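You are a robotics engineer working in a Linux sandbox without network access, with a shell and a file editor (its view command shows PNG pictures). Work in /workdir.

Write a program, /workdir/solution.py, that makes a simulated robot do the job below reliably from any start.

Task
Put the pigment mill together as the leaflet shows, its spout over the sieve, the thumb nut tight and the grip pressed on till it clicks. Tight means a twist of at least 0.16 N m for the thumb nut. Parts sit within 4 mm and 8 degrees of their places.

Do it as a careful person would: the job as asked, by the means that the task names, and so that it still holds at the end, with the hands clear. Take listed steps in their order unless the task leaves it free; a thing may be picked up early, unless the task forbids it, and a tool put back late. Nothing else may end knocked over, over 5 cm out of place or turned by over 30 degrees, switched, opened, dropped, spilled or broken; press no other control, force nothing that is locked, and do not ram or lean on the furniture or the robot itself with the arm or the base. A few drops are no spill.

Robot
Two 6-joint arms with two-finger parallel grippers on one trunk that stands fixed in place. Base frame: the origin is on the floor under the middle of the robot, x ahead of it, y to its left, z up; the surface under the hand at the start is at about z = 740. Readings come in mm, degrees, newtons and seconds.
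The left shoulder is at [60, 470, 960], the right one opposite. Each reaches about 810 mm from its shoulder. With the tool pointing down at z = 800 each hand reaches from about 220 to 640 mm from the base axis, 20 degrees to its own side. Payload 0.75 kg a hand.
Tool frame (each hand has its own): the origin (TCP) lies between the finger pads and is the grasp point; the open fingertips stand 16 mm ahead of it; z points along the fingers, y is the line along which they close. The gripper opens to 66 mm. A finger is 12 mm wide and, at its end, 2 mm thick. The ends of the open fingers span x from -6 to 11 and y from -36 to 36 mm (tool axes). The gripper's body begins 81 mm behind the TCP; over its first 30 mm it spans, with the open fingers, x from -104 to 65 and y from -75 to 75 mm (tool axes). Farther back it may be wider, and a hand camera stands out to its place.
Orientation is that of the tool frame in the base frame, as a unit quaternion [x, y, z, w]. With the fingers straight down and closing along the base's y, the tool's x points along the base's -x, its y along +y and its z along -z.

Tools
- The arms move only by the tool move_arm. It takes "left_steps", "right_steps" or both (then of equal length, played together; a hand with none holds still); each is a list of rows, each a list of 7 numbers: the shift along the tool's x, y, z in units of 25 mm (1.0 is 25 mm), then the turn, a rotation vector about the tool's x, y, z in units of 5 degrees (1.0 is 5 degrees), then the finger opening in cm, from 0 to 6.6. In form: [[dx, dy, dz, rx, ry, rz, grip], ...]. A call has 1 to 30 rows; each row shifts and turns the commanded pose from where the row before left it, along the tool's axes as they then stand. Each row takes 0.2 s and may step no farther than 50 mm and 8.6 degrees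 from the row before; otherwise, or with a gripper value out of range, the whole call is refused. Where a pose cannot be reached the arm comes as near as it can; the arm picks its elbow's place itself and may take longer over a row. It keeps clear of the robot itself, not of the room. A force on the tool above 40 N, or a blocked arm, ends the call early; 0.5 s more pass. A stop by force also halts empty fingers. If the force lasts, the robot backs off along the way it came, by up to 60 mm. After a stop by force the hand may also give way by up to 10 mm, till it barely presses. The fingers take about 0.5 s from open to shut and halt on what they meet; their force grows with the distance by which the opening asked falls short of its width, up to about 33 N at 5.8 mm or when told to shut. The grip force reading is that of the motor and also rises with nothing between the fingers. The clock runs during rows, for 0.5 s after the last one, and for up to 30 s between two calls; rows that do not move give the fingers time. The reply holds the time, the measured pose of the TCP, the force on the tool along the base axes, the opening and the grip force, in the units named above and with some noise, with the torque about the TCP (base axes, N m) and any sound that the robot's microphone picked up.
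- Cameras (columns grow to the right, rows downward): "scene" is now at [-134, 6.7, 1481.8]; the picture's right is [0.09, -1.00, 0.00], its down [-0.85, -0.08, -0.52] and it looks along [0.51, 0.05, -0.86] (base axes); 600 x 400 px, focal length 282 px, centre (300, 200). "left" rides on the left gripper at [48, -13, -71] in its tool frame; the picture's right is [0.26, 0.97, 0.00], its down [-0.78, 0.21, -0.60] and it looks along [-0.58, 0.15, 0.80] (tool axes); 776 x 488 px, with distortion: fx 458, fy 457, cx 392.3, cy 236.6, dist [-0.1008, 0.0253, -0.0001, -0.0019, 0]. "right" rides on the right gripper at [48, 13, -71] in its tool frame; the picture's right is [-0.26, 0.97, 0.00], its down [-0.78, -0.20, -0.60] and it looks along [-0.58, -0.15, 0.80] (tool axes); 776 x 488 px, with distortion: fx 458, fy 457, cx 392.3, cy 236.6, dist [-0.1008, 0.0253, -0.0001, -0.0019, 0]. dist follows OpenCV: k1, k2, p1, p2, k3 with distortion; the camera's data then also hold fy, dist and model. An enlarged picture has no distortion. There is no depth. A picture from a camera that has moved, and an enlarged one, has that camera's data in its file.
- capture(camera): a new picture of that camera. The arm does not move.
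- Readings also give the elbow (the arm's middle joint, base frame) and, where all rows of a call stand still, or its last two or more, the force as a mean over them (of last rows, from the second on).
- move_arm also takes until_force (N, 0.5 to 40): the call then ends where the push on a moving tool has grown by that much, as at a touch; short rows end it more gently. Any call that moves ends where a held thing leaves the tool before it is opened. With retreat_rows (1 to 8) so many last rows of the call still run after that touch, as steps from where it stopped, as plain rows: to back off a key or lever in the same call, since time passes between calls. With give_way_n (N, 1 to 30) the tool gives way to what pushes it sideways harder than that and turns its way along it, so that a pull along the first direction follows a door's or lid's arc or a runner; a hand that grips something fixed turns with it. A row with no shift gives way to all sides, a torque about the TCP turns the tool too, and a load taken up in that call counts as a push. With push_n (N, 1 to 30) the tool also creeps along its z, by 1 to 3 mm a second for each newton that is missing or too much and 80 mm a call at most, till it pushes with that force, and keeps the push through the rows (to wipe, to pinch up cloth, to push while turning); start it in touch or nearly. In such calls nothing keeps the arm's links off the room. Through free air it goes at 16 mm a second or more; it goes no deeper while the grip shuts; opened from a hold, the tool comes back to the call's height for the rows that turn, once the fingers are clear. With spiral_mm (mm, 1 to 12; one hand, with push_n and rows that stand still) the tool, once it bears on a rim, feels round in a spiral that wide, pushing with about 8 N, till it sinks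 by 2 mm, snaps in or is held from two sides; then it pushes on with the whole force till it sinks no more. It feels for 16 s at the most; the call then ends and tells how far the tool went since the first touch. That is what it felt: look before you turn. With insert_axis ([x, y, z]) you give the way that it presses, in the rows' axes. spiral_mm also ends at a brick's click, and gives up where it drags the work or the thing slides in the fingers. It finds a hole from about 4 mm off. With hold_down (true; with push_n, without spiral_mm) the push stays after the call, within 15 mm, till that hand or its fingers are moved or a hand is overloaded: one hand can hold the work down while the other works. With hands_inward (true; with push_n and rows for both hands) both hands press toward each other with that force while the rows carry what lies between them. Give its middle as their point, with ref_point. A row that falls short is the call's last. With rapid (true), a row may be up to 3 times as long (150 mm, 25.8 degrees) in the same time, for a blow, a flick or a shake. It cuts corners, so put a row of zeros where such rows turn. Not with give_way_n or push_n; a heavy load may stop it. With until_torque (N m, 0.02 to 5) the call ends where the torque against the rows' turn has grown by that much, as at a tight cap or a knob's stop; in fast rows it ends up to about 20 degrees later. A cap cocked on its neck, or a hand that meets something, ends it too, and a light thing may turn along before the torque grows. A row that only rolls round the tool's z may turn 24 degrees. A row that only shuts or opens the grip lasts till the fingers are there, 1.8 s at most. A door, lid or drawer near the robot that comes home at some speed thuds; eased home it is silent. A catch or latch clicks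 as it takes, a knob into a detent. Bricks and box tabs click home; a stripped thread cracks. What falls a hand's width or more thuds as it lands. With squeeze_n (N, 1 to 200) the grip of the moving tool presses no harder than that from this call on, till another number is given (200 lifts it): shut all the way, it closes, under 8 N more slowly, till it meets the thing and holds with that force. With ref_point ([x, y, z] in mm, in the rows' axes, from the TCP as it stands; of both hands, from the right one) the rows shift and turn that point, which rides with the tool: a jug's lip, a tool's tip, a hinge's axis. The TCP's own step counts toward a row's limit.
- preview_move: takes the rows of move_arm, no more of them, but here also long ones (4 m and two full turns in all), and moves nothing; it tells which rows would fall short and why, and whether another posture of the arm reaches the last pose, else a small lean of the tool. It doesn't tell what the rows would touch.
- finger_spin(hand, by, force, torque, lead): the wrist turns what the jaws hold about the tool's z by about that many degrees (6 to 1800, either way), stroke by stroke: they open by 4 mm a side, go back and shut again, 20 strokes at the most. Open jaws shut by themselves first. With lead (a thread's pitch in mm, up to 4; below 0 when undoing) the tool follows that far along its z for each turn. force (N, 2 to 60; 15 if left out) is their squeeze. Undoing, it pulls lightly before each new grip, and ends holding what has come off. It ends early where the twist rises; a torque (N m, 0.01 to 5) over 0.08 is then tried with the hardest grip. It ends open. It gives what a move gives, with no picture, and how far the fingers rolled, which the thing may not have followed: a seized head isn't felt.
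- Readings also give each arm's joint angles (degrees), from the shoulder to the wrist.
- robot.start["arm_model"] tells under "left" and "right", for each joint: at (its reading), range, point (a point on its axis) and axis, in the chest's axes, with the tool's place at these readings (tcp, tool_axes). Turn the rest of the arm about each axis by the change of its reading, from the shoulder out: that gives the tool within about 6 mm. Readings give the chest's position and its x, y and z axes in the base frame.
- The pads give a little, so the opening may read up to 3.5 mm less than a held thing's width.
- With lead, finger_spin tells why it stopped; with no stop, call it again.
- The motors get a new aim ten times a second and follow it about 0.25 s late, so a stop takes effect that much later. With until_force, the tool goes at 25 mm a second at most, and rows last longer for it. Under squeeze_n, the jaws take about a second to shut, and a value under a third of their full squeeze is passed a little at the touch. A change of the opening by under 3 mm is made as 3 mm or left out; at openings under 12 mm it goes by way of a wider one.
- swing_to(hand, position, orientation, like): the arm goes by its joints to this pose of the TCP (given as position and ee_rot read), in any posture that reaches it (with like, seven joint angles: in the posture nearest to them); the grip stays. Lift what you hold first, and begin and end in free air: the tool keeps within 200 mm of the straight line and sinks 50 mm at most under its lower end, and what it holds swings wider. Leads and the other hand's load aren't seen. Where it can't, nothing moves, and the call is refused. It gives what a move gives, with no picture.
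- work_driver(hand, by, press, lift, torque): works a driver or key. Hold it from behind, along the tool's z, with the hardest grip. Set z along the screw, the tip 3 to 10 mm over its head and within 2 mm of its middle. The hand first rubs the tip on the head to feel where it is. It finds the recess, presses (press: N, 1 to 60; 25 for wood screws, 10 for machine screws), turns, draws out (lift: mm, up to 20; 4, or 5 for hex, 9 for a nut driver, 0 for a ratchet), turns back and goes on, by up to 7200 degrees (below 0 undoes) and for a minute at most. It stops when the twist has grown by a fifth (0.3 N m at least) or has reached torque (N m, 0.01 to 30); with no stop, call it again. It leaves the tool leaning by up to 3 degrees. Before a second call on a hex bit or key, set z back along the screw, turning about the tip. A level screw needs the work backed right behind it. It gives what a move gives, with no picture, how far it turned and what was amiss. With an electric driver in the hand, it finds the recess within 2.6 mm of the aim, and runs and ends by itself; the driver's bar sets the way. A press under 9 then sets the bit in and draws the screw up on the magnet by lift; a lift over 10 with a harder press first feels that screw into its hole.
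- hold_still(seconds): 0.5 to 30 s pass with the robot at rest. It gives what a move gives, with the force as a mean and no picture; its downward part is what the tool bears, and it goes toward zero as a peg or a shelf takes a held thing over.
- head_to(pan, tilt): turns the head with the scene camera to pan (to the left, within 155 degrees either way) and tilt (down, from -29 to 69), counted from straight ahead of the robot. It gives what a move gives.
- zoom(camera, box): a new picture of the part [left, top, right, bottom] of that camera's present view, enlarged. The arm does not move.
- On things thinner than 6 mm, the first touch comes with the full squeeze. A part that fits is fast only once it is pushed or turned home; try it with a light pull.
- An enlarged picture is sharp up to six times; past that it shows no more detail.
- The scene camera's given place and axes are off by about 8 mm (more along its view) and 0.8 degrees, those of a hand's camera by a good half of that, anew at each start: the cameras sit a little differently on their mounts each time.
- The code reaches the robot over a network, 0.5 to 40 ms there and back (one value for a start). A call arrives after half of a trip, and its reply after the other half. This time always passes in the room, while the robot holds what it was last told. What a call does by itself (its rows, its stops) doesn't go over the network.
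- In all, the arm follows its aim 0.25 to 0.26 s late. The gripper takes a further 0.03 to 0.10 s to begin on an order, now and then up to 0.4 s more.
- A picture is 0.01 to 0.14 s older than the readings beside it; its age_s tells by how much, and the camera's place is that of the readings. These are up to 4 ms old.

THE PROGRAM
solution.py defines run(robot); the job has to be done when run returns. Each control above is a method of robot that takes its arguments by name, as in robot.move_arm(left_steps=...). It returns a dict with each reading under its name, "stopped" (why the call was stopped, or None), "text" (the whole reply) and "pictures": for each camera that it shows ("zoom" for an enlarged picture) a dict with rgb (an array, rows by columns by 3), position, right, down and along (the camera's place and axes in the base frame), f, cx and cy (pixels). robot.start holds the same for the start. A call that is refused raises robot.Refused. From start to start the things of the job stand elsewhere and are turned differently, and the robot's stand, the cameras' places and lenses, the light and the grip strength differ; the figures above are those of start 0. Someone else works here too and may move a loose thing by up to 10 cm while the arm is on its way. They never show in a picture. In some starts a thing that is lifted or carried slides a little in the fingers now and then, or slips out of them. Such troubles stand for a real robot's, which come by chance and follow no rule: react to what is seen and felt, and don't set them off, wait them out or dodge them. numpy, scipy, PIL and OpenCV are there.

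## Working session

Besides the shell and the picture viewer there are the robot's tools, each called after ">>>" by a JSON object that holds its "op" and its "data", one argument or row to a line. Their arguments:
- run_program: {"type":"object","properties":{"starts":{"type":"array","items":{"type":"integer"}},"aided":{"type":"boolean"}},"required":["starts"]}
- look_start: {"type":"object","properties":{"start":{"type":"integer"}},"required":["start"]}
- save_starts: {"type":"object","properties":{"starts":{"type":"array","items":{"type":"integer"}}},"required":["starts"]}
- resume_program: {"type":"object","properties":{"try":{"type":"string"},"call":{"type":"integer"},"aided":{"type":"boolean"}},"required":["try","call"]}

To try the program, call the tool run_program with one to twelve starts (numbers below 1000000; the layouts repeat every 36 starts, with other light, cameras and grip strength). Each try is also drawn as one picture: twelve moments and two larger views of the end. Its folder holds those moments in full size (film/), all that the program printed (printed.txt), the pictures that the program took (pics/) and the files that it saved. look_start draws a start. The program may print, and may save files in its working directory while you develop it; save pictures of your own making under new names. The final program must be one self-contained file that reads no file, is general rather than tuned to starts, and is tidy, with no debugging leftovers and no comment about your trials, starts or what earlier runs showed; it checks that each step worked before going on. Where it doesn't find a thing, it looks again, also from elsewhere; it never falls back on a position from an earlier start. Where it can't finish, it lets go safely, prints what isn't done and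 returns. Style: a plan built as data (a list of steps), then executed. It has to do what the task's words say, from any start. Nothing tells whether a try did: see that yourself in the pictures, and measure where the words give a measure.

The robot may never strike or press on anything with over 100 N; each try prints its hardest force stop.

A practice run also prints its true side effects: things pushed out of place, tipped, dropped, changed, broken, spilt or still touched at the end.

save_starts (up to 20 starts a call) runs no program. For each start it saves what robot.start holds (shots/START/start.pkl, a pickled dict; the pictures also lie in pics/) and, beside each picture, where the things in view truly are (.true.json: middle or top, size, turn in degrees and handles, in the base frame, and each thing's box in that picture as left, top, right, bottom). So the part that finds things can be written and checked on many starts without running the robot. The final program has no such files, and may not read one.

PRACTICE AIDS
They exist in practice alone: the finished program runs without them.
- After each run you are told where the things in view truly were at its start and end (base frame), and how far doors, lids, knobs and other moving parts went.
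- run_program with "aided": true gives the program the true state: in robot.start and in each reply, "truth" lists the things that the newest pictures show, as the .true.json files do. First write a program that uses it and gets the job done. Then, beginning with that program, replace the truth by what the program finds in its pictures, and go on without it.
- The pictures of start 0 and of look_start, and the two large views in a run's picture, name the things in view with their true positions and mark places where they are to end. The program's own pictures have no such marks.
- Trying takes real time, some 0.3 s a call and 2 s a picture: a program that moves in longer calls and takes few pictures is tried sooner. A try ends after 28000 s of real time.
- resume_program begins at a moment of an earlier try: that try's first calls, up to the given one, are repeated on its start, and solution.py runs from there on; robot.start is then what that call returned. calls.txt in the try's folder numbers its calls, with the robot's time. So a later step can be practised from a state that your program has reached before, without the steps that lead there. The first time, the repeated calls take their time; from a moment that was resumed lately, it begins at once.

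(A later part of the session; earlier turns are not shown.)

```bash
cd /workdir && grep -E "TROUBLE|REPLY" -A3 runs/036_start201/log.txt | tail -32 | cut -c1-250; cat src/d_arm.py
```

```text
[131 192s 265] TROUBLE turn_over (<<run_path>.Fitter object at 0x7efd481b6270>, <<run_path>.Part object at 0x7efd38482660>, 140) the cup is not where it was 
[147 200s 279] find cup 0.9 [ 393.69 -272.55  768.59] 0.0 
[147 200s 291] flip route cup 8.087201663034845
[147 200s 291]  grasp right z [-0.   -0.71 -0.71] -> [ 0.35 -0.61 -0.71] q [ 44.09  46.54  86.41 -26.34  85.42 -27.84] [ 55.29  51.46  74.6  -36.1   83.25 136.18] skew 0.0
--
[307 483s 760] TROUBLE place (<<run_path>.Fitter object at 0x7efd481b6270>, 'cup') the cup does not go on 
[312 492s 771] #94 hand cup 0.49 [-0.   -0.04 -0.01 -0.19 -0.21  0.48]
[313 494s 775] TROUBLE free_hands () no place to put the cup down 
[316 496s 779] #95 hand cup 0.47 [ 0.78 -0.56 -0.04  0.83  1.19  1.17]
[317 499s 782] TROUBLE free_hands () no place to put the cup down 
[320 500s 785] #96 hand cup 0.48 [-0.66  0.38 -0.03 -0.93 -1.35 -0.15]
[321 503s 788] TROUBLE free_hands () no place to put the cup down 
# ----------------------------------------------------------------------------
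# The arms. Their joints are soft, have friction and read a little wrong, so
# each is led past its goal, and the readings are corrected by what the camera sees.
# ----------------------------------------------------------------------------

UPPER_ARM, FOREARM, HAND, ELBOW_SET = 305.85, 300.0, 199.7, 11.227
LOWEST = np.array([-80, -90, 26, -165, 14, -168.0])
HIGHEST = np.array([110, 66.5, 165, 165, 119, 168.0])
PARKED = np.array([0, -42, 115, 0, 105, 0.0])


class Trouble(Exception):
    """Something did not go as planned; the step may be tried again."""


def spins(axis, angles):
    R = np.zeros(np.shape(angles) + (3, 3))
    i, j = (axis + 1) % 3, (axis + 2) % 3
    R[..., axis, axis] = 1
    R[..., i, i] = R[..., j, j] = np.cos(np.radians(angles))
    R[..., j, i] = np.sin(np.radians(angles))
    R[..., i, j] = -R[..., j, i]
    return R


def shoulder_of(side):
    return np.array([60, -470.0 * side, 960])


def forward(side, q):
    """The tool's pose, the elbow and the wrist for joint angles (any number of sets)."""
    q = np.moveaxis(np.asarray(q, float), -1, 0)
    waist = spins(2, side * q[0])
    elbow = shoulder_of(side) + (waist @ spins(1, q[1] + ELBOW_SET))[..., 2] * UPPER_ARM
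    forearm = waist @ spins(1, q[1] + q[2])
    wrist = elbow + forearm[..., 2] * FOREARM
    T = np.zeros(q[0].shape + (4, 4))
    T[..., :3, :3] = forearm @ spins(2, side * q[3]) @ spins(1, q[4]) @ spins(2, side * q[5])
    T[..., :3, 3], T[..., 3, 3] = wrist + T[..., :3, 2] * HAND, 1
    return T, elbow, wrist


def backward(side, T):
    """Joint angles for tool poses; the elbow is straight where they are out of reach."""
    x, y, z = np.moveaxis(T[..., :3, 3] - T[..., :3, 2] * HAND - shoulder_of(side), -1, 0)
    span = np.sqrt(x * x + y * y + z * z)
    waist, slope = np.degrees(np.arctan2(y, x)), np.degrees(np.arctan2(np.hypot(x, y), z))
    upper, lower = (np.degrees(np.arccos(np.clip((a * a + span * span - b * b) / (2 * a * span), -1, 1)))
                    for a, b in ((UPPER_ARM, FOREARM), (FOREARM, UPPER_ARM)))
    M = np.swapaxes(spins(2, waist) @ spins(1, slope + lower), -1, -2) @ T[..., :3, :3]
    wrist = np.degrees([side * np.arctan2(M[..., 1, 2], M[..., 0, 2]), np.arccos(np.clip(M[..., 2, 2], -1, 1)),
                        side * np.arctan2(M[..., 2, 1], -M[..., 2, 0])])
    return np.stack([side * waist, slope - upper - ELBOW_SET, upper + lower + ELBOW_SET, *wrist], -1)


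def strain(q):
    """How awkward postures are: near a joint's end, stretched, or with a straight wrist."""
    room = np.minimum(q - LOWEST, HIGHEST - q)
    cost = (np.maximum(1 - room / (15, 11.5, 43, 40, 16, 30), 0) ** 2) @ (2, 4, 4.7, 2, 2, 2)
    return np.where(room.min(-1) < 0, np.inf, cost)


def within_reach(q):
    return (q > LOWEST - (5, 5, 7, 5, 8, 4)).all() and (q < HIGHEST + 3.5).all()


def eased(count):
    """Shares of a way for so many rows, starting and ending slowly."""
    speed = np.minimum(np.minimum(np.arange(count) + 0.5, count - 0.5 - np.arange(count)), 3)
    return np.cumsum(speed) / speed.sum()


class Arm:
    # Each joint's lag in degrees: a fixed share and a share for each metre of the lever that gravity has on it.
    SAG = np.array([[0, 0.04, -0.1, 0.15, -0.06, 0], [0, -2.5, -1.1, -3.0, -2.5, 0]])
    FRICTION = np.array([[0.26, -0.15, 0.1, 0.14, 0.1, 0.36], [0, 1.73, 1.0, 0, 0, 0]])
    SAG_PER_KG = np.array([0, -2.75, -2.9, -8.5, -3.3, 0])
    CALIBRATION_SPREAD = np.r_[[3.0] * 6, [1.5] * 3, [0.3] * 3, 10, 10, 4, 0.3, 0.3, 0.6]

    def __init__(self, link, name):
        self.link, self.name, self.side = link, name, -1 if name == "left" else 1
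        self.calibration, self.sightings, self.trim = np.zeros(18), [], np.eye(4)
        self.tool = Frame(np.eye(4), shape=Shape())
        for limits in hand_boxes(self.side):
            self.tool.shape.solid(box(*limits))
        self.fingers = [Frame(np.eye(4), parent=self.tool, shape=finger_shape(side)) for side in (-1, 1)]
        self.limb = Shape().solid(box(-38, 38, -38, 38, -40, 335))
        self.held, self.opening, self.push = None, WIDE_OPEN, 0.0
        self.way, self.extra = np.zeros(6), np.zeros((2, 6))
        self.read(link.robot.start)
        self.aim = forward(self.side, self.q)[0]
        picture = link.robot.start["pictures"][name]
        self.camera = Frame(inv(self.aim) @ camera_pose(picture), parent=self.tool)
        self.lens = View(picture, self.camera)

    def read(self, reply):
        """Takes in the readings, using the tool's pose to refine the joint angles."""
        q = np.delete(reply[self.name + "_joint angles"], 2)
        told = pose(reply[self.name + "_position"], Rotation.from_quat(reply[self.name + "_ee_rot"]).as_matrix())
        poses = forward(self.side, q + 0.01 * np.eye(7, 6, -1))[0]
        weights = np.repeat([0.6, 1.0], 3)
        J = np.array([gap(poses[0], T) for T in poses[1:]]).T * 100 * weights[:, None]
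        self.q = q + np.linalg.solve(J.T @ J + np.eye(6), J.T @ (gap(poses[0], told) * weights))
        self.width = reply[self.name + "_width"]
        self.tool.T = self.tool_at(self.q)
        for finger, side in zip(self.fingers, (-1, 1)):
            finger.T = shift(y=side * self.width / 2)

    def corrections(self, calibration=None):
        c = self.calibration if calibration is None else calibration
        shoulder = pose(shoulder_of(self.side))
        return nudge(shoulder, c[12:]) @ inv(shoulder), c[:6], nudge(np.eye(4), c[6:12])

    def tool_at(self, q):
        """Where the tool truly is when the joints read q."""
        base, offsets, tip = self.corrections()
        return self.trim @ base @ forward(self.side, q + offsets)[0] @ tip

    def joints_for(self, T):
        base, offsets, tip = self.corrections()
        return backward(self.side, inv(self.trim @ base) @ T @ inv(tip)) - offsets

    def calibrate(self, seen, focus):
        """Learns from the tool's pose as seen against something at the focus."""
        self.sightings.append((self.q, seen, pose(focus)))

        def misses(calibration):
            base, offsets, tip = self.corrections(calibration)
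            tools = base @ forward(self.side, np.array([s[0] for s in self.sightings]) + offsets)[0] @ tip
            gaps = [gap(mark, T @ inv(true) @ mark) for T, (_, true, mark) in zip(tools, self.sightings)]
            return np.r_[np.ravel(np.array(gaps) / np.repeat([0.5, 0.15], 3)), calibration / self.CALIBRATION_SPREAD]

        result = least_squares(misses, self.calibration, loss="soft_l1", f_scale=2, x_scale=self.CALIBRATION_SPREAD, ftol=1e-4)
        self.calibration, self.trim = result.x, np.eye(4)
        self.tool.T = self.tool_at(self.q)
        log(self.name, 'calibration', self.calibration, 'rms', np.sqrt((result.fun[:-18].reshape(-1, 6) ** 2).mean(0)) * np.repeat([0.5, 0.15], 3))  #DEV

    def set_trim(self, seen):
        """Makes the model agree with the tool's pose as seen, for the small moves that follow."""
        self.trim = seen @ inv(self.tool_at(self.q)) @ self.trim
        self.tool.T = self.tool_at(self.q)

    def feelers(self, q, opening, load=None):
        """Points on the arm and on a load (given in the tool's frame) for each posture, with their radii."""
        q = np.atleast_2d(q)
        tools = self.tool_at(q)
        own = gripper_feelers(self.side, opening)
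        if load is not None:
            own = np.vstack([own, np.insert(load, 3, 1.0, 1)])
        _, elbow, wrist = forward(self.side, q + self.calibration[:6])
        joints = (np.broadcast_to(shoulder_of(self.side), elbow.shape), elbow, wrist)
        limbs = [a + t * (b - a) for a, b in zip(joints, joints[1:]) for t in np.linspace(0.25, 1, 7)]
        points = own[:, :3] @ np.swapaxes(tools[:, :3, :3], 1, 2) + tools[:, None, :3, 3]
        return np.concatenate([points, np.stack(limbs, 1)], 1), np.r_[own[:, 3], np.full(len(limbs), 52.0)]

    def bodies(self, q=None):
        """The arm as solid things, as it stands or at joint angles q."""
        _, elbow, wrist = forward(self.side, (self.q if q is None else q) + self.calibration[:6])
        limbs = [Frame(pose(a) @ turn_onto(UP, b - a), shape=self.limb) for a, b in ((shoulder_of(self.side), elbow), (elbow, wrist))]
        if q is None:
            return [self.tool, *self.fingers, *limbs]
        tool = Frame(self.tool_at(q), shape=self.tool.shape)
        return [tool, *(Frame(f.T, parent=tool, shape=f.shape) for f in self.fingers), *limbs]

    def lead(self, q):
        """How far the command has to run ahead for the joints to slide on at q."""
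        heights = forward(self.side, q + np.eye(7, 6, -1))[0][:, 2, 3]
        lever = (heights[0] - heights[1:]) / np.radians(1000)
        sag = self.SAG[0] + lever * (self.SAG[1] + self.SAG_PER_KG * ((self.held.mass if self.held else 0) - self.push / 9.8))
        friction = np.maximum(self.FRICTION[0] + np.abs(lever) * self.FRICTION[1], 0.1)
        return sag + friction * self.way + self.extra[0] + (self.extra[1] - self.extra[0]) * (self.way + 1) / 2

    def rows_to(self, target):
        """The rows that take the commanded pose to the target."""
        step = gap(self.aim, target)
        count = int(max(norm(step[:3]) / 48, norm(step[3:]) / 8.3)) + 1
        rows, start = [], self.aim
        for i in range(1, count + 1):
            relative = inv(self.aim) @ nudge(start, step * i / count)
            row = np.round(np.r_[relative[:3, 3] / 25, rotvec(relative) / 5], 2)
            rows.append(row.tolist() + [round(float(self.opening) / 10, 2)])
            self.aim = self.aim @ nudge(np.eye(4), row * np.repeat([25, 5], 3))
        return rows

    def follow(self, path, rest=0, learn=True, **options):
        """Runs the joints through the path, one entry a row, then rests for some rows."""
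        if not all(within_reach(q) for q in path[-1:]):
            raise Trouble(f"the {self.name} arm cannot reach that")
        rows, last = [], self.q
        first = last  #DEV
        for q in path:
            self.way = np.clip(self.way + (q - last) / 0.04, -1, 1)
            rows += self.rows_to(forward(self.side, q + self.lead(q))[0])
            last = q
        rows += [[0.0] * 6 + [float(self.opening) / 10]] * rest
        for i in range(0, len(rows), 30):
            reply = self.link.call("move_arm", **{self.name + "_steps": rows[i:i + 30]}, **options)
            if reply["stopped"] and "until_torque" in options:
                return reply
            if reply["stopped"]:
                self.take_stock()
                raise Trouble(f"the {self.name} arm was stopped: {reply['stopped']}")
        miss = last - self.q
        if np.abs(miss).max() > 4:
            log('fell short', miss, reply['text'][-600:])  #DEV
            self.take_stock()
            raise Trouble(f"the {self.name} arm fell short")
        if len(path): DEV.setdefault('lag', []).append((self.side, self.q, lag(self), self.way, last - first, self.held and (self.held.name, self.held.centre), learn, np.r_[reply[self.name + '_force'], reply[self.name + '_ft_torque']], self.push))  #DEV
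        if learn and len(path):
            self.extra += np.clip(miss, -0.5, 0.5) * (np.abs(self.way) == 1) * (0.16 + 0.08 * np.outer((-1, 1), self.way))
        return reply

    def take_stock(self):
        """Sets the commanded pose to where the arm is."""
        self.way, self.push = np.zeros(6), 0.0
        self.aim = forward(self.side, self.q + self.lead(self.q))[0]
        try:
            self.link.call("swing_to", hand=self.name, position=self.aim[:3, 3].tolist(), like=np.insert(self.q, 2, 0).tolist(),
                           orientation=Rotation.from_matrix(self.aim[:3, :3]).as_quat().tolist())
        except Trouble:
            self.link.call("hold_still", seconds=0.5)

    def run(self, corners, pace=1.0, rest=2):
        """Goes through joint postures, easing into each."""
        path, last = [], self.q
        for q in corners:
            tools = self.tool_at(np.linspace(last, q, 9))
            steps = np.array([gap(a, b) for a, b in zip(tools, tools[1:])]) * 8
            rows = max(norm(steps[:, :3], axis=1).max() / 36, norm(steps[:, 3:], axis=1).max() / 7.5, np.abs(q - last).max() / 9)
            path += [last + t * (q - last) for t in eased(int(rows / pace) + 3)]
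            last = q
        self.follow(path, rest)

    def line(self, target, step=8.0, rest=1, learn=True, **options):
        """Goes straight to a tool pose, by at most step mm a row."""
        start = self.tool_at(self.q)
        way = gap(start, target)
        count = int(max(norm(way[:3]) / step, norm(way[3:]) / (0.4 * step))) + 2
        path = self.joints_for(np.array([nudge(start, way * t) for t in eased(count)]))
        return self.follow(path, rest, learn, **options)

    def settle(self, target, within=0.7, tries=4, step=8.0):
        """Goes straight to a tool pose in free air and corrects what is left."""
        for _ in range(tries):
            self.line(target, step)
            miss = gap(self.tool.T, target)
            log('  settle', miss)  #DEV
            if norm(miss[:3]) < within and norm(miss[3:]) < within:
                break

    def grip(self, opening, rest=1, **options):
        self.opening = opening
        return self.follow([], rest, **options)

    def look(self):
        return View(self.link.picture(self.name), self.camera)

    def close_up(self, target, radius):
        """An enlarged picture of the ball of this radius around the target."""
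        size = self.lens.size
        half = min(radius * self.lens.f[0] / norm(target - self.camera.world[:3, 3]) / size[1], 0.5) * size
        middle = np.clip(self.lens.pixels(target), half, size - half)
        return View(self.link.picture(self.name, np.r_[middle - half, middle + half]), self.camera)


class Link:
    """The way to the robot; it hands each reply's readings to the arms."""

    def __init__(self, robot):
        self.robot = robot
        self.arms = [Arm(self, name) for name in ("left", "right")]
        self.clicks = 0

    def call(self, control, **arguments):
        try:
            reply = getattr(self.robot, control)(**arguments)
        except self.robot.Refused as refusal:
            raise Trouble(f"{control} was refused: {refusal}") from refusal
        if "left_position" in reply:
            for arm in self.arms:
                arm.read(reply)
        self.clicks += bool(re.search("heard.*(click|snap)", reply["text"]))
        dev_reply(control, arguments, reply)  #DEV
        return reply

    def picture(self, camera, box=None):
        if box is None:
            return self.call("capture", camera=camera)["pictures"][camera]
        return self.call("zoom", camera=camera, box=[float(v) for v in box])["pictures"]["zoom"]
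```

```bash
cd /workdir && cat src/e_plan.py
```

```text
# ----------------------------------------------------------------------------
# Planning: grasps, places to look from and ways that touch nothing
# ----------------------------------------------------------------------------

BACK_OFF = 55.0
LIFT = 35.0
DETOUR = 4.0
BETWEEN_HANDS = (350.0, 0.0)
SKEWS = (0, -7, 7)
Move = namedtuple("Move", "arm tool grasp opening target last")


def clearance(points, radii, things, cap=30.0):
    """For each set of points with radii, the least room between them and the things."""
    least = np.full(len(points), cap)
    low, high = (points - radii[:, None]).min(1) - cap, (points + radii[:, None]).max(1) + cap
    for thing in things:
        corners = apply(thing.world, thing.shape.corners)
        first, last = corners.min(0), corners.max(0)
        sets = np.flatnonzero(((low < last) & (high > first)).all(1))
        outside = np.maximum(first - points[sets], points[sets] - last).max(2) - radii
        rows, columns = np.nonzero(outside < least[sets, None])
        if len(rows):
            room = thing.shape.clearance(apply(inv(thing.world), points[sets[rows], columns])) - radii[columns]
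            np.minimum.at(least, sets[rows], room)
    return least


def backed_off(arm, tool):
    """The tool's pose drawn back along the fingers, less far where the arm would have to stretch."""
    tools = np.array([tool @ shift(z=-back) for back in np.linspace(BACK_OFF, 0, 12)])
    elbows = arm.joints_for(tools)[:, 2]
    return tools[np.argmax(elbows >= min(LOWEST[2] + 4, elbows.max()))]


class Station:
    """A pose in which a part can be taken or left, with what each grasp costs there.

    A part that is taken with skewed fingers rights itself between them. In a tight place, they are opened less."""

    def __init__(self, arms, part, T, things, rises=(LIFT,), turn=0.0, skews=(0,), tight=False):
        self.part, self.T, self.things, self.rises = part, T, things, rises
        self.opening = min(part.opening, part.width + 7) if tight else part.opening
        floor = min(apply(T, part.shape.corners)[:, 2].min(), TABLE_HEIGHT + BOARD_THICKNESS) - BOARD_THICKNESS * (len(skews) > 1)
        self.costs, self.by_kind, self.checked = {}, {}, set()
        pads = shift(z=part.pad)
        self.tools = np.vstack([T @ part.grasps @ pads @ rx(skew) @ inv(pads) for skew in skews])
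        self.kinds = np.tile(part.kinds, len(skews))
        handicaps = np.concatenate([part.grasp_costs + 0.3 * abs(skew) for skew in skews]) + 3 * np.abs(self.tools[:, 2, 1])
        tilts = np.degrees(np.arccos(np.clip(-self.tools[:, 2, 2], -1, 1)))
        for arm in arms:
            lowest = (self.tools[:, 2, :3] @ arm.tool.shape.corners.T).min(1) + self.tools[:, 2, 3]
            usable = np.flatnonzero((lowest > floor + 7) & (tilts < 100))
            usable = usable[np.isfinite(strain(arm.joints_for(self.tools[usable])))]
            tools = self.tools[usable]
            ends = [tools, tools @ shift(z=-BACK_OFF), lifted(tools, rises[-1])] + [T @ rz(turn) @ inv(T) @ tools] * bool(turn)
            q = np.array([arm.joints_for(tools) for tools in ends])
            costs = np.full(len(self.tools), np.inf)
            costs[usable] = strain(q).max(0) + np.where(np.ptp(q, axis=0).max(1) > 40 + 2 * abs(turn), np.inf, 0)
            self.set_costs(arm, costs + handicaps + 0.6 * (tilts / 45) ** 2)

    def set_costs(self, arm, costs):
        self.costs[arm], self.by_kind[arm] = costs, np.full(self.kinds.max() + 1, np.inf)
        np.minimum.at(self.by_kind[arm], self.kinds, costs)

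    def check(self, arm):
        """Adds the cost of coming near other things."""
        self.checked.add(arm)
        here = Frame(self.T, shape=self.part.shape)
        sweeps = [(shift(z=-back), 0, self.opening, self.things + [here]) for back in (0, 15, 35, BACK_OFF)]
        sweeps += [(np.eye(4), rise, self.part.width, self.things) for rise in self.rises]
        costs, room = self.costs[arm], np.full(len(self.tools), np.inf)
        for back, rise, opening, things in sweeps:
            left = np.flatnonzero((costs < 12) & (room > 0))
            for some in np.array_split(left, len(left) // 200 + 1) if len(left) else ():
                q = arm.joints_for(lifted(self.tools[some] @ back, rise))
                room[some] = np.minimum(room[some], clearance(*arm.feelers(q, opening), things, cap=5.0))
        self.set_costs(arm, np.where((costs < 12) & (room > 0), costs + 2 * (1 - np.minimum(room, 5) / 5) ** 2, np.inf))

    def best(self, arm, kind):
        """The tool's pose for the best grasp of a kind, and that grasp in the part's frame."""
        i = np.where(self.kinds == kind, self.costs[arm], np.inf).argmin()
        return self.tools[i], self.part.grasps[i % len(self.part.grasps)]


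def best_leg(start, end):
    """(cost, arm, kind of grasp) for taking a part from one station to another."""
    options = []
    for arm in start.costs:
        total = start.by_kind[arm] + end.by_kind[arm]
        options.append((total.min(), arm, total.argmin()))
    return min(options, key=lambda option: option[0])


def best_route(routes):
    """The cheapest of these lists of stations, as (cost, stations, legs)."""
    while routes:
        legs = [[best_leg(a, b) for a, b in zip(route, route[1:])] for route in routes]
        costs = [sum(leg[0] for leg in own) + DETOUR * (len(own) - 1) for own in legs]
        i = int(np.argmin(costs))
        unchecked = [(station, leg[1]) for j, leg in enumerate(legs[i]) for station in routes[i][j:j + 2]
                     if leg[1] not in station.checked]
        if not unchecked or not np.isfinite(costs[i]):
            return costs[i], routes[i], legs[i]
        station, arm = unchecked[0]
        station.check(arm)
        routes = [route for route, cost in zip(routes, costs) if np.isfinite(cost)]
    return np.inf, [], []


class Bench:
    """What is known of the work place."""

    def __init__(self, link):
        self.link, self.arms, self.parts = link, link.arms, mill_parts()
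        self.stand = Frame(np.eye(4), shape=stand_shape())
        self.board = Frame(np.eye(4), shape=board_shape())
        self.brackets = Frame(np.eye(4), self.board, bracket_shape())
        self.leaflet = Frame(shift(25, 140, -BOARD_THICKNESS), self.board, leaflet_shape(290))
        table = Shape().solid(box(150, 1100, -1200, 1200, 600, TABLE_HEIGHT))
        self.deck = Frame(np.eye(4), shape=Shape().solid(box(-400, 200, -580, 580, 600, 835)))
        self.fixtures = [Frame(np.eye(4), shape=table), self.deck]
        self.random = np.random.default_rng(0)

    def other(self, arm):
        return self.arms[arm is self.arms[0]]

    def obstacles(self, *without):
        return self.fixtures + [part for part in self.parts.values() if part.found and part not in without]

    def clutter(self, part):
        """What stands on the table and on the board, besides the part."""
        return [thing for thing in self.obstacles(part)[1:] if thing is not self.board]

    def coming(self, part):
        """The parts that are still to go on the mill before this one, where they will be."""
        earlier = itertools.takewhile(lambda other: other is not part, self.parts.values())
        return [Frame(other.seat, self.stand, other.shape) for other in earlier if not other.seated]

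    def solids(self):
        """All that can hide something from a camera."""
        parts = [part for part in self.parts.values() if part.found]
        return [self.stand, self.board, self.leaflet, *parts, *self.arms[0].bodies(), *self.arms[1].bodies()]

    def seat(self, part):
        """Where the part is to end, going by the part that locates it."""
        base = self.parts.get(part.base)
        if base is not None and base.seated:
            return base.world @ inv(base.seat) @ part.seat
        return self.stand.world @ part.seat

    def height(self, part):
        """How far the part's lower end is above its seat."""
        return (inv(self.seat(part)) @ part.world)[2, 3] - part.height * (lean(part.world) > 135)

    def offset(self, part):
        """How far a part is off its seat: (mm, degrees)."""
        miss = gap(part.world, part.nearest(self.seat(part)))
        return norm(miss[:3]), norm(miss[3:])

    def askew(self, part):
        """By how much a part on the spindle is turned against the stand, as seen at the crank's pin."""
        return heading(-apply(inv(part.nearest(self.stand.world @ part.seat)) @ part.world, (*PIN, 0)))

    def over_seat(self, part):
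        return norm((self.seat(part)[:3, 3] - part.centre)[:2]) < 20 and self.height(part) > -10

    def rise(self, part):
        """How far a part has to be lifted to be free."""
        return max(part.clear + 12 - self.height(part), 5) if self.over_seat(part) else LIFT

    def set_seated(self, part):
        """Takes the part to be on its seat, turned as it was last seen."""
        seat = self.stand.world @ part.seat
        yaw = wrap(twist(inv(seat) @ part.world), part.symmetry) if part.symmetry else 0
        part.T = inv(self.stand.world) @ self.seat(part) if part.name == "grip" else part.seat @ rz(yaw)
        part.parent, part.seated = self.stand, True

    def set_loose(self, part):
        part.T, part.parent, part.seated = part.world, None, False

    def stages(self, part, lying, every, count=10):
        """Free poses on the board, upright or lying, at every 30 degrees of this much turn."""
        posture = ry(90) @ pose(-part.middle) if lying else np.eye(4)
        posture = lifted(posture, -apply(posture, part.shape.corners)[:, 2].min())
        radius = max(part.girth, part.height / 2)
        inset = min(radius + 15, 42)
        low, high = BOARD.min(0) + inset, BOARD.max(0) - inset
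        grid = np.stack(np.meshgrid(np.arange(low[0], high[0], 20), np.arange(low[1], high[1], 15)), -1).reshape(-1, 2)
        spots = apply(self.board.world, at_height(grid, 0))
        things = self.clutter(part) + self.coming(part)
        room = clearance(spots[:, None] + 4 * UP, np.array([radius]), things, cap=30.0)
        chosen = []
        for i in np.argsort(norm(spots[:, :2] - BETWEEN_HANDS, axis=1) / 10 - room):
            if room[i] > 12 and all(norm(spots[i] - other) > 75 for other in chosen):
                chosen.append(spots[i])
        poses = np.array([pose(spot) @ rz(yaw) @ posture for spot in chosen[:count] for yaw in range(0, max(every, 1), 30)]).reshape(-1, 4, 4)
        points = part.shape.skin @ np.swapaxes(poses[:, :3, :3], 1, 2) + poses[:, None, :3, 3]
        return poses[clearance(points, np.zeros(points.shape[1]), things, cap=12.0) > 10]

    def easiest(self, arm, tools, costs, opening, things, push=(0, 0, 0)):
        """The cost and index of the best of these tool poses that can be reached from above, and pushed on from."""
        ends = np.array([arm.joints_for(pose(step) @ tools) for step in ((0, 0, 0), LIFT * UP, push, push + LIFT * UP)])
        costs = costs + strain(ends).max(0) + np.where(np.ptp(ends, axis=0).max(1) > 40, np.inf, 0)
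        fixed = [thing for thing in things if getattr(thing, "seated", True)]
        for i in np.argsort(costs)[:np.isfinite(costs).sum()]:
            if all(clearance(*arm.feelers(q, opening), near, cap=2.0).min() > 0 for q, near in ((ends[:2, i], things), (ends[2:, i], fixed))):
                return costs[i], i
        return np.inf, 0

    def resting_place(self, arm):
        """Where an arm can put down what it holds."""
        part = arm.held
        upright, lying = (self.stages(part, lying, 360) for lying in (False, True))
        options = [(T, 1 if part.name == "grip" else 0) for T in upright]
        options += [(T @ rz(twist(inv(T) @ part.world) + roll), 0 if part.name == "grip" else 20) for T in lying for roll in (-45, 0, 45)]
        if part.taken_from is not None:
            options.append((part.taken_from, 2))
        places, costs = np.array([T for T, _ in options]).reshape(-1, 4, 4), np.array([cost for _, cost in options])
        costs = costs + norm(places[:, :3, 3] - part.centre, axis=1) / 100
        cost, i = self.easiest(arm, places @ inv(part.T), costs, part.opening, self.obstacles(part))
        if not np.isfinite(cost):
            raise Trouble(f"no place to put the {part.name} down")
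        return places[i]

    def best_press(self, part):
        """The arm, and its pose in the part's frame, for pressing on the part's top with shut fingers."""
        turns = list(itertools.product(range(0, 360, 15), range(-50, 51, 10)))
        touches = np.array([shift(z=part.height) @ tool_turn(azimuth, tilt) @ shift(-2 - 5 * np.sign(tilt), 0, -16) for azimuth, tilt in turns])
        costs = (np.array(turns)[:, 1] / 25) ** 2
        cost, i, arm = min(((*self.easiest(arm, part.world @ touches, costs, 0, self.obstacles(part)), arm) for arm in self.arms),
                           key=lambda option: option[0])
        if not np.isfinite(cost):
            raise Trouble(f"no hand can press on the {part.name}")
        return arm, touches[i]

    def next_move(self, part, turn=0.0, aside=False, tight=False):
        """The first leg of the best way to bring a part to its seat and turn it there, directly or by way of the board.

        With aside, the way has to lead over the board. Returns None if no hand can take the part."""
        things = self.obstacles(part)
        later = things + self.coming(part)
        here = Station(self.arms, part, part.world, things, (self.rise(part),), skews=SKEWS, tight=tight)
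        seats = [Station(self.arms, part, self.seat(part) @ rz(yaw), later, (part.clear / 2, part.clear + 10), turn)
                 for yaw in ((0, 10, 20) if turn else (0,))]
        direct = [] if aside else [[here, seat] for seat in seats]
        (cost, stations, legs), stages = best_route(direct), []
        for lying in [True] if part.name == "grip" or lean(part.world) > 140 else [False, True][:1 + (lean(part.world) > 40)]:
            if cost > (DETOUR + 9 if stages else DETOUR + 1):
                stages += [Station(self.arms, part, T, later) for T in self.stages(part, lying, 360 if lying else part.symmetry)
                           if not aside or norm(apply(T, part.middle) - part.centre) > 60]
                cost, stations, legs = best_route(direct + [[here, stage, seat] for stage in stages for seat in seats])
        if not np.isfinite(cost):
            cost, stations, legs = best_route([[here, stage] for stage in stages if norm(gap(here.T, stage.T)) > 90])
        if not np.isfinite(cost):
            return None if tight else self.next_move(part, turn, aside, tight=True)
        log('route', part.name, round(cost, 2), [(round(float(c), 2), a.name) for c, a, k in legs], [s.T[:3, 3].round().tolist() for s in stations])  #DEV
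        _, arm, kind = legs[0]
        tool, grasp = here.best(arm, kind)
        return Move(arm, tool, grasp, here.opening, stations[1].best(arm, kind)[0] @ inv(grasp), stations[1] in seats)

    def grasp_cost(self, part, T, things):
        """What the best grasp costs for a part that lies at this pose among these things."""
        station = Station(self.arms, part, T, things, skews=SKEWS)
        for arm in self.arms:
            station.check(arm)
        return min(costs.min() for costs in station.costs.values())

    def badly_placed(self, part):
        """Whether a loose part may roll off the table, or will be hard to take once the mill has grown."""
        points = apply(inv(self.board.world) @ part.world, part.shape.corners)
        if lean(part.world) > 45 and ground(points).min() < 0:
            return True
        things = self.obstacles(part)
        return (norm((part.centre - self.stand.world[:3, 3])[:2]) < 220
                and self.grasp_cost(part, part.world, things + self.coming(part)) > self.grasp_cost(part, part.world, things) + 3)

    def hindrances(self, part):
        """The loose parts without which this one could be taken."""
        near = [other for other in self.parts.values() if other.found and not other.seated and 0 < norm(other.centre - part.centre) < 170]
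        return [other for other in near if np.isfinite(self.grasp_cost(part, part.world, self.obstacles(part, other)))]

    def best_shove(self, part):
        """How shut fingers can push a part to where it can be taken: the arm, its first pose and the shift."""
        skin, things, options = apply(part.world, part.shape.skin), self.obstacles(part), []
        turns = list(itertools.product(range(0, 360, 20), range(0, 61, 10), range(0, 360, 90)))
        hands = np.array([tool_turn(azimuth, tilt) @ rz(roll) @ shift(-2, 0, -16) for azimuth, tilt, roll in turns])
        for azimuth, length in itertools.product(range(0, 360, 30), (35, 80)):
            way = rz(azimuth)[:3, 0]
            track = skin + np.linspace(8, length, 6)[:, None, None] * way + 3 * UP
            end = pose(way * length) @ part.world
            if (clearance(track, np.zeros(len(skin)), self.clutter(part) + [self.board]).min() < 0
                    or apply(inv(self.board.world), track)[..., 1].min() < TABLE_FRONT + 30):
                continue
            back = part.centre + way * (((skin - part.centre) @ way).min() - 9)
            tools = pose((*back[:2], skin[:, 2].min() + 7)) @ hands
            for arm in self.arms:
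                cost, i = self.easiest(arm, tools, np.zeros(len(tools)), 0, things + [part], way * (length + 9))
                if np.isfinite(cost):
                    options.append((cost + self.grasp_cost(part, end, things) + length / 50, arm, tools[i], way * (length + 9)))
        cost, *shove = min(options, key=lambda option: option[0], default=(np.inf,))
        if not np.isfinite(cost):
            raise Trouble(f"no hand can get at the {part.name}")
        return shove

    def turnable(self, arm, part, tools):
        """Which of a row of tool poses, a few degrees apart round the part, the arm can pass through."""
        q = arm.joints_for(tools)
        good = (strain(q) < 1.3) & (np.abs(np.diff(q, axis=0, prepend=q[:1])).max(1) < 14)
        if good.any():
            good[good] = clearance(*arm.feelers(q[good], part.opening), self.obstacles(part), cap=3.0) > 2
        return good

    def best_stroke(self, part, handy):
        """The arm, the grasp to begin with and the angle of the longest clockwise stroke for a part on the spindle."""
        strokes, foot = [], lifted(self.seat(part), THREAD_START / 2)
        for arm, tilt in itertools.product(self.arms, np.arange(-45, 61, 3.75)):
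            grasps = np.array([grasp_at(part.hold, azimuth, tilt, part.pad) for azimuth in range(720, 0, -5)])
            ends = np.flatnonzero(np.diff(np.r_[0, self.turnable(arm, part, foot @ grasps), 0])).reshape(-1, 2)
            strokes += [(arm, grasps[first], 5.0 * (last - 1 - first)) for first, last in ends]
        arm, grasp, angle = max(strokes, key=lambda s: s[2] * (1.15 if s[0] is handy else 1), default=(None, None, 0))
        if angle < 25:
            raise Trouble(f"no hand can turn the {part.name}")
        return arm, grasp, min(angle, 210.0)

    def viewpoints(self, arm, target, distances, tilts, margin, extra=()):
        """Postures that show the target just beyond the fingers: joint angles and lines of sight."""
        eye, sight = arm.camera.T[:3, 3], unit((-0.44, -0.11 * arm.side, 0.89))
        tools = np.array([pose(target) @ tool_turn(azimuth, tilt) @ pose(-eye - sight * distance)
                          for azimuth in range(0, 360, 15) for tilt in tilts for distance in distances])
        q = arm.joints_for(tools)
        keep = strain(q) < 2
        if keep.any():
            keep[keep] = clearance(*arm.feelers(q[keep], WIDE_OPEN), self.obstacles() + list(extra), cap=margin + 1.0) > margin
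        return q[keep], tools[keep, :3, :3] @ sight

    def way(self, arm, goal, margin):
        """Joint postures that lead the arm, with what it holds, to the goal; none if no way is found."""
        things = self.obstacles(arm.held) + self.other(arm).bodies()
        load = None if arm.held is None else apply(arm.held.T, arm.held.shape.corners)
        opening = max(arm.width, arm.opening)
        ends = np.array([arm.q, goal])
        tips = arm.tool_at(ends)[:, :3, 3]

        def room(q):
            return clearance(*arm.feelers(q, opening, load), things, cap=margin + 1.0)

        slack = room(ends) - 1

        def free(q):
            away = norm(arm.tool_at(q)[:, None, :3, 3] - tips, axis=2)
            return room(q) >= np.minimum((slack + 0.15 * away).min(1), margin)

        def open_between(a, b):
            return free(np.linspace(a, b, int(np.abs(a - b) @ (9, 8, 7, 4, 4, 2) / 22) + 3)).all()

        if open_between(*ends):
            return [goal]
        raised = np.array([arm.joints_for(lifted(arm.tool_at(q), rise)) for q in ends for rise in (30, 70, 130, 200)])
        blends = ends[0] + self.random.uniform(-0.1, 1.1, (70, 1)) * (ends[1] - ends[0])
        scatter = self.random.normal((0, -10, -5, 0, 0, 0), (12, 10, 12, 12, 14, 15), (70, 6))
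        beside = ends.repeat(12, 0) + self.random.normal(0, 4, (24, 6))
        nodes = np.clip(np.vstack([raised, blends + scatter, beside, PARKED]), LOWEST, HIGHEST)
        nodes = np.vstack([ends, nodes[free(nodes)]])
        places = arm.tool_at(nodes)[:, :3, 3]
        lengths = norm(places[:, None] - places, axis=2) + 1.5 * norm(nodes[:, None] - nodes, axis=2) + 60
        known = set()
        for _ in range(250):
            before = dijkstra(lengths, indices=1, return_predecessors=True)[1]
            if before[0] < 0:
                break
            chain = [0]
            while chain[-1] != 1:
                chain.append(before[chain[-1]])
            for a, b in zip(chain, chain[1:]):
                if (a, b) not in known and not open_between(nodes[a], nodes[b]):
                    lengths[a, b] = lengths[b, a] = 0
                    break
                known.add((a, b))
            else:
                return list(nodes[chain[1:]])
        return []

    def travel(self, arm, goal, margin=18.0):
        arm.trim = np.eye(4)
        if not within_reach(goal):
            raise Trouble(f"the {arm.name} arm cannot reach that")
        if np.abs(goal - arm.q).max() > 1.5:
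            corners = self.way(arm, goal, margin) or self.way(arm, goal, 0.6 * margin) or self.way(arm, goal, 4.0)
            if not corners:
                raise Trouble(f"no free way for the {arm.name} arm")
            arm.run(corners, pace=1.0 if arm.held is None else 0.7)

    def reach(self, arm, tool):
        arm.trim = np.eye(4)
        self.travel(arm, arm.joints_for(tool))

    def park(self, arm):
        if np.abs(arm.q - PARKED).max() > 3:
            self.travel(arm, PARKED, margin=30.0)
            arm.take_stock()

    def park_both(self):
        """Parks the arms, first the one that is farther from the mill."""
        for arm in sorted(self.arms, key=lambda arm: -norm((arm.tool.T - self.stand.world)[:2, 3])):
            self.park(arm)
```

```bash
cd /workdir && cat src/c_shapes.py
```

```text
# ----------------------------------------------------------------------------
# The mill, its surroundings and the gripper. The stand's frame has its origin
# on the spindle at the board's top, and x toward the ring.
# ----------------------------------------------------------------------------

TABLE_HEIGHT = 740.0
BOARD_THICKNESS = 12.0
BOARD = rectangle(-365, 435, -180, 120)
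TABLE_FRONT = -245.0
RING = (88.3, 0.0)
PIN = (-78.6, 0.0)
SPINDLE_TOP = 167.0
PIN_TOP = 36.0
THREAD_START = 8.4
PITCH = 1.25
WIDE_OPEN = 66.0
CRANK_RESTS = ((241, 256, 38, 92, 0, 10), (339, 354, 38, 92, 0, 10))

# Brightness, redness and yellowness, as against the board. Shiny parts mirror other colours, too.
TABLE_TONE = (0.03, 0.165, 0.295)
TONES = {"cup": (0.05, -0.08, -0.14), "sieve": (-0.1, 0.11, 0.47), "pan": (-0.33, 0.43, 0.39),
         "bed stone": (-0.05, -0.08, -0.17), "runner stone": (-0.3, 0.46, 0.14), "crank": (-0.75, -0.08, -0.2),
         "collar": (-0.18, 0.15, 0.54), "thumb nut": (0.0, -0.08, -0.19), "grip": (-0.08, 0.225, 0.345)}
SHINE = {"sieve": 0.45, "thumb nut": 0.2}


def box(x0, x1, y0, y1, z0, z1):
    return bore(rectangle(x0, x1, y0, y1), z0, z1)


def stand_shape():
    s = Shape().prism(rectangle(-54.6, 134.7, -54.5, 54.5), 0, 10.4, top=0.4, foot=0.4, sides=0)
    s.lathe([(31.1, 11.8), (31.1, 17.2)], [1, 1], RING, bore(polygon(26.05, 20) + RING, 0, 30))
    s.circle(26.05, 17.2, RING).circle(26.05, 11.8, RING)
    s.lathe([(34, 11.8), (19.25, 23), (19.25, 65.8), (32, 65.8), (32, 69.8)], [0.5, 1, 0, 1, 1])
    s.prism(square(16), 69.8, 97).loop(at_height(square(12), 100), 0.5)
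    s.solid(np.vstack([at_height(square(16), 97), at_height(square(12), 100)]))
    return s.lathe([(3.68, 100), (3.68, 164.7), (2.6, SPINDLE_TOP)], [0, 0, 2], weight=2.5)


def bracket_shape():
    s = Shape()
    for (x, dx), dy in itertools.product(((-56.3, -1), (136.6, 1)), (-1, 1)):
        angle = (x, 56.25 * dy) + np.array([(10.1, 10.1), (-25, 10.1), (-25, 0), (0, 0), (0, -25), (10.1, -25)]) * (dx, dy)
        s.loop(at_height(angle, 6)).loop(at_height(angle, 0), 0.5)
        s.block(angle[[0, 1, 2, 3]], 0, 6).block(angle[[0, 3, 4, 5]], 0, 6)
    return s


def board_shape():
    return Shape().prism(BOARD, -BOARD_THICKNESS, 0, foot=0.5, sides=0)


def leaflet_shape(half_width=212.0):
    """The leaning leaflet with the room behind it, from the middle of its lower edge."""
    sheet = np.array([(-half_width, 0, 1), (half_width, 0, 1), (half_width, 150, 265), (-half_width, 150, 265)])
    return Shape().loop(sheet).solid(np.vstack([sheet, sheet * (1, 0, 1) + (0, 195, 0)]))


def keep_out_shape():
    """The crank's rests, and room left to the clutter beside the board."""
    s = Shape().solid(box(*CRANK_RESTS[0])).solid(box(*CRANK_RESTS[1]))
    return s.solid(np.vstack([at_height(rectangle(-900, -435, -190, 200), -12), at_height(rectangle(-900, -490, -130, 140), 130)]))


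def ground(points):
    """The height of what bears things at these points, all in the board's frame."""
    x, y, height = points[..., 0], points[..., 1], np.full(points.shape[:-1], -BOARD_THICKNESS)
    for x0, x1, y0, y1, _, top in ((*BOARD[:2, 0], *BOARD[1:3, 1], 0, 0), (-55, 135, -55, 55, 0, 11), *CRANK_RESTS):
        height[(x > x0 + 2) & (x < x1 - 2) & (y > y0 + 2) & (y < y1 - 2)] = top
    return height


def cup_shape():
    s = Shape().lathe([(22.7, 0), (25.2, 3.1), (25.2, 33.6)], [0.6, 0.3, 1], hollow=bore(polygon(22, 20), 3.5, 60))
    return s.circle(22, 33.6).circle(22, 3.5, weight=0.2)


def sieve_shape():
    s = Shape().lathe([(20.6, 0), (20.6, 7.1), (26.1, 7.1), (26.1, 20.1)], [1, 0, 1, 1], hollow=bore(polygon(22.6, 20), 9.2, 60))
    return s.circle(22.6, 20.1).circle(22.6, 9.3, weight=0.7).circle(17.35, 0, weight=0.7)


PAN_CORNERS = np.linspace(14, 346, 19)


def pan_shape():
    s = Shape()
    arc = np.c_[np.cos(np.radians(PAN_CORNERS)), np.sin(np.radians(PAN_CORNERS))]
    for corners, weight in ((at_height(arc * 52.5, 22.95), 1), (at_height(arc * 49.25, 22.95), 0.6), (at_height(arc * 49.25, 5.1), 0.6),
                            (at_height(polygon(51.7, 72), 0)[3:-2], 0.8)):
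        for a, b in zip(corners, corners[1:]):
            s.line(a, b, weight)
    for side in (-1, 1):
        outer, inner = 14.5 * side, 11.6 * side
        for y, z in ((outer, 0), (outer, 19.65), (inner, 19.65), (inner, 5.1)):
            s.line((52, y, z), (78.25, y, z), 1.6)
        s.line((78.25, outer, 0), (78.25, outer, 19.65)).line((78.25, inner, 5.1), (78.25, inner, 19.65))
    s.line((78.25, -14.5, 0), (78.25, 14.5, 0)).line((78.25, -11.6, 5.1), (78.25, 11.6, 5.1))
    s.solid(box(50, 78.25, -14.5, 14.5, 0, 19.65), box(0, 99, -11.6, 11.6, 5.1, 60))
    s.block(arc * 52.5, 0, 22.95, bore(arc * 49.25, 5.1, 60))
    return s.loop(at_height(square(17), 5.1), 1.5).loop(at_height(square(17), 0), 1.5)


def bed_stone_shape():
    s = Shape().lathe([(29.1, 0), (29.1, 30.7), (28.05, 31.3)], [1, 1, 0.6])
    return s.loop(at_height(square(16.65), 31.3), 2.5).loop(at_height(square(16.65), 0), 1.5)


def runner_shape():
    s = Shape().lathe([(29.0, 0), (29.0, 23.95)], [1, 1]).circle(4.4, 0)
    return s.prism(square(23.6), 23.95, 33.85, foot=0.5, sides=0.5).loop(at_height(square(10), 33.85))


def crank_shape():
    s = Shape().prism(square(37.95), 0, 11.7, hollow=bore(square(25.2), -9, 30))
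    s.loop(at_height(square(25.2), 11.7)).loop(at_height(square(25.2), 0))
    s.prism(rectangle(-88.4, -18.95, -9, 9), 0, 11.2)
    s.solid(box(18.95, 26, -9, 9, 0, 11.2))
    s.lathe([(15.95, 0), (15.95, 14.2), (10, 17.5)], [1, 0.4, 0], (39.6, 0))
    return s.lathe([(3.95, 11.2), (3.95, 33), (1.9, PIN_TOP)], [0, 0, 1], PIN, weight=2)


def collar_shape():
    return Shape().lathe([(17.12, 0), (17.12, 13.95)], [1, 1]).circle(4.4, 13.95).circle(4.4, 0)


def nut_shape():
    s = Shape().prism(polygon(16.3, 12), 5, 17.1, sides=0.15).circle(4.1, 17.1, weight=2.5).circle(4.1, 0, weight=2.5)
    return s.lathe([(9.3, 0), (9.3, 5)], [1, 0])


def grip_shape():
    return Shape().lathe([(11.1, 0), (11.15, 24), (13.6, 32.6), (13.55, 44.6), (7.85, 50.6)], [1, 0, 0, 0.4, 0.7]).circle(4.3, 0)


BLADE_TIP = at_height(rectangle(-2.8, 7.1, 0, 1.75), 16)
BLADE_ROOT = at_height(rectangle(-21.2, 17.1, 5.1, 24.5), -35)
FINGER_ROOT = (-28, 23, 5, 30, -70, -30)


def finger_shape(side):
    """The finger on this side of the tool's y, measured from its pad."""
    tip, root = BLADE_TIP * (1, side, 1), BLADE_ROOT * (1, side, 1)
    s = Shape().line(tip[1], tip[0]).line(tip[0], root[0]).line(tip[1], tip[2]).line(tip[2], 0.2 * tip[2] + 0.8 * root[2])
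    s.solid(np.vstack([tip, root])).solid(box(*FINGER_ROOT) * (1, side, 1))
    s.slack = -0.6
    return s


def hand_boxes(side):
    """The rail, the motor, the camera and the bracket opposite it, in the tool's frame."""
    return [(-26, 26, -76, 76, -100, -70), (-30, 30, -28, 28, -165, -100),
            (26, 68, 13 * side - 16, 13 * side + 16, -90, -60), (-112, -30, -30, 30, -150, -100)]


def skin(x0, x1, y0, y1, z0, z1, spacing=15):
    """Points spread over the faces of a box."""
    lines = [np.linspace(a, b, int(np.ceil((b - a) / spacing)) + 1) for a, b in ((x0, x1), (y0, y1), (z0, z1))]
    points = np.stack(np.meshgrid(*lines), -1).reshape(-1, 3)
    return points[((points == points.min(0)) | (points == points.max(0))).any(1)]


def gripper_feelers(side, opening):
    """Points on the gripper, each with the room that it wants around it."""
    tip, root = (np.vstack([quad, (quad + np.roll(quad, 1, 0))[1::2] / 2]) for quad in (BLADE_TIP, BLADE_ROOT))
    finger = [np.c_[tip + t * (root - tip), np.full(6, 0.3 + 2.5 * t)] for t in (0, 0.12, 0.25, 0.45, 0.7, 1)]
    finger = np.vstack(finger + [np.insert(skin(*FINGER_ROOT, spacing=18), 3, 4, 1)]) + (0, opening / 2, 0, 0)
    hand = np.insert(np.vstack([skin(*b) for b in hand_boxes(side)]), 3, 8, 1)
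    return np.vstack([finger, finger * (1, -1, 1, 1), hand])


def tool_turn(azimuth, tilt):
    """The tool pointing down, then tilted toward the azimuth with its camera underneath."""
    return rz(azimuth) @ ry(-tilt) @ ry(180)


def grasp_at(point, azimuth, tilt, pad):
    """The tool's pose with a point between its pads, pad mm beyond the tool's origin."""
    return shift(*point) @ tool_turn(azimuth, tilt) @ shift(-1.5, 0, -pad)


class Part(Frame):
    """A part of the mill, with its place on the stand and the ways to hold it.

    seat: its foot in the stand's frame. base: the part that locates it there, if not the stand.
    symmetry: the turn after which it is the same, 0 if round. play: how far it can sit off its seat (mm, degrees).
    entry: how far above the seat it begins to fit closely; clear: where it is free of everything.
    holds: (point between the pads, tool azimuths, how far out on the fingers that point lies), the preferred first.
    width: between the pads. A reversible part is the same upside down; a two-faced one only looks much the same."""

    def __init__(self, name, shape, mass, seat, base, symmetry, play, entry, clear, width, holds):
        super().__init__(np.eye(4), shape=shape)
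        self.name, self.mass, self.seat, self.base = name, mass, shift(*seat), base
        self.symmetry, self.play, self.entry, self.clear = symmetry, play, entry, clear
        self.height = shape.corners[:, 2].max()
        self.radius = norm(shape.corners[:, :2], axis=1).max()
        self.girth = shape.corners[:, 1].max()
        self.middle = np.array([0, 0, self.height / 2])
        self.reversible = name == "collar"
        self.two_faced = symmetry < 360 and not self.reversible
        self.width, self.opening = width, min(width + 16, WIDE_OPEN)
        self.hold, _, self.pad = holds[0]
        self.found = self.fallen = self.on_mill = self.seated = False
        self.missed_at, self.taken_from, self.moves_left = [], None, 3
        grasps, kinds, costs = [], [], []
        for i, (point, azimuths, pad) in enumerate(holds):
            for azimuth, tilt in itertools.product(azimuths, np.arange(-135, 136, 7.5)):
                grasps.append(grasp_at(point, azimuth, tilt, pad))
                kinds.append((i, tilt, azimuth % symmetry if symmetry else 0))
                costs.append(0.8 * (pad != self.pad or not np.isclose(norm(point), norm(self.hold))))
        self.grasps, self.grasp_costs = np.array(grasps), np.array(costs)
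        self.kinds = np.unique(np.round(kinds, 3), axis=0, return_inverse=True)[1].ravel()

    @property
    def centre(self):
        return apply(self.world, self.middle)

    def discourage(self, grasp):
        """Makes grasps at about this tilt dearer, so that another try goes differently."""
        self.grasp_costs = self.grasp_costs + 0.3 * (norm(self.grasps[:, 2, :3] - grasp[2, :3], axis=1) < 0.2)

    def nearest(self, target):
        """The target, turned about its axis as far toward the part's present turn as its symmetry allows."""
        yaw = twist(inv(target) @ self.world)
        return target @ rz(round(yaw / self.symmetry) * self.symmetry if self.symmetry else yaw)


def mill_parts():
    facets = (PAN_CORNERS[2:-1] + PAN_CORNERS[1:-2]) / 2
    rim = [(apply(rz(a), (50.2, 0, 15)), (a - 90, a + 90), 9) for a in facets]

    def across(*places, azimuths=range(0, 360, 15)):
        return [((0, 0, z), azimuths, pad) for z, pad in places]

    def spindle(z):
        return SPINDLE_TOP - z

    parts = [
        Part("cup", cup_shape(), 0.04, (*RING, 11.8), None, 0, (0.5, 1), 5.4, 5.4, 50.5, across((22, 4), (25, 10), (12, 10))),
        Part("sieve", sieve_shape(), 0.04, (*RING, 38.5), "cup", 0, (1.0, 1), 7.1, 7.1, 52, across((15, 10.5), (16.5, 13), (11, 12))),
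        Part("pan", pan_shape(), 0.15, (0, 0, 70.1), None, 360, (0.3, 2), 29.9, spindle(70.1), 3.3, rim),
        Part("bed stone", bed_stone_shape(), 0.22, (0, 0, 75.7), None, 90, (0.25, 1), 24.3, spindle(75.7), 58, across((21, 4), (23, 10))),
        Part("runner stone", runner_shape(), 0.2, (0, 0, 107), None, 90, (0.4, 3), spindle(107), spindle(107), 58, across((15, 7), (17, 11))),
        Part("crank", crank_shape(), 0.15, (0, 0, 131.1), "runner stone", 360, (0.7, 3), 9.8, spindle(131.1), 38,
             [((x, 0, 9.5), (0, 180), 12) for x in (0, -9, 9)]),
        Part("collar", collar_shape(), 0.09, (0, 0, 143.1), None, 0, (0.35, 1), spindle(143.1), spindle(143.1), 34, across((9.5, 12), (11, 13.5))),
        Part("thumb nut", nut_shape(), 0.07, (0, 0, 157), None, 0, (0.2, 5), spindle(157), spindle(157), 31.5,
             across((11.5, 10.5), (13, 13), (7.5, 13))),
        Part("grip", grip_shape(), 0.02, (*PIN, 142.8), "crank", 0, (0.7, 1), PIN_TOP - 11.7, PIN_TOP - 11.7, 22.2,
             across((15, 9), (15, 12), azimuths=range(0, 360, 10))),
    ]
    return {part.name: part for part in parts}
```

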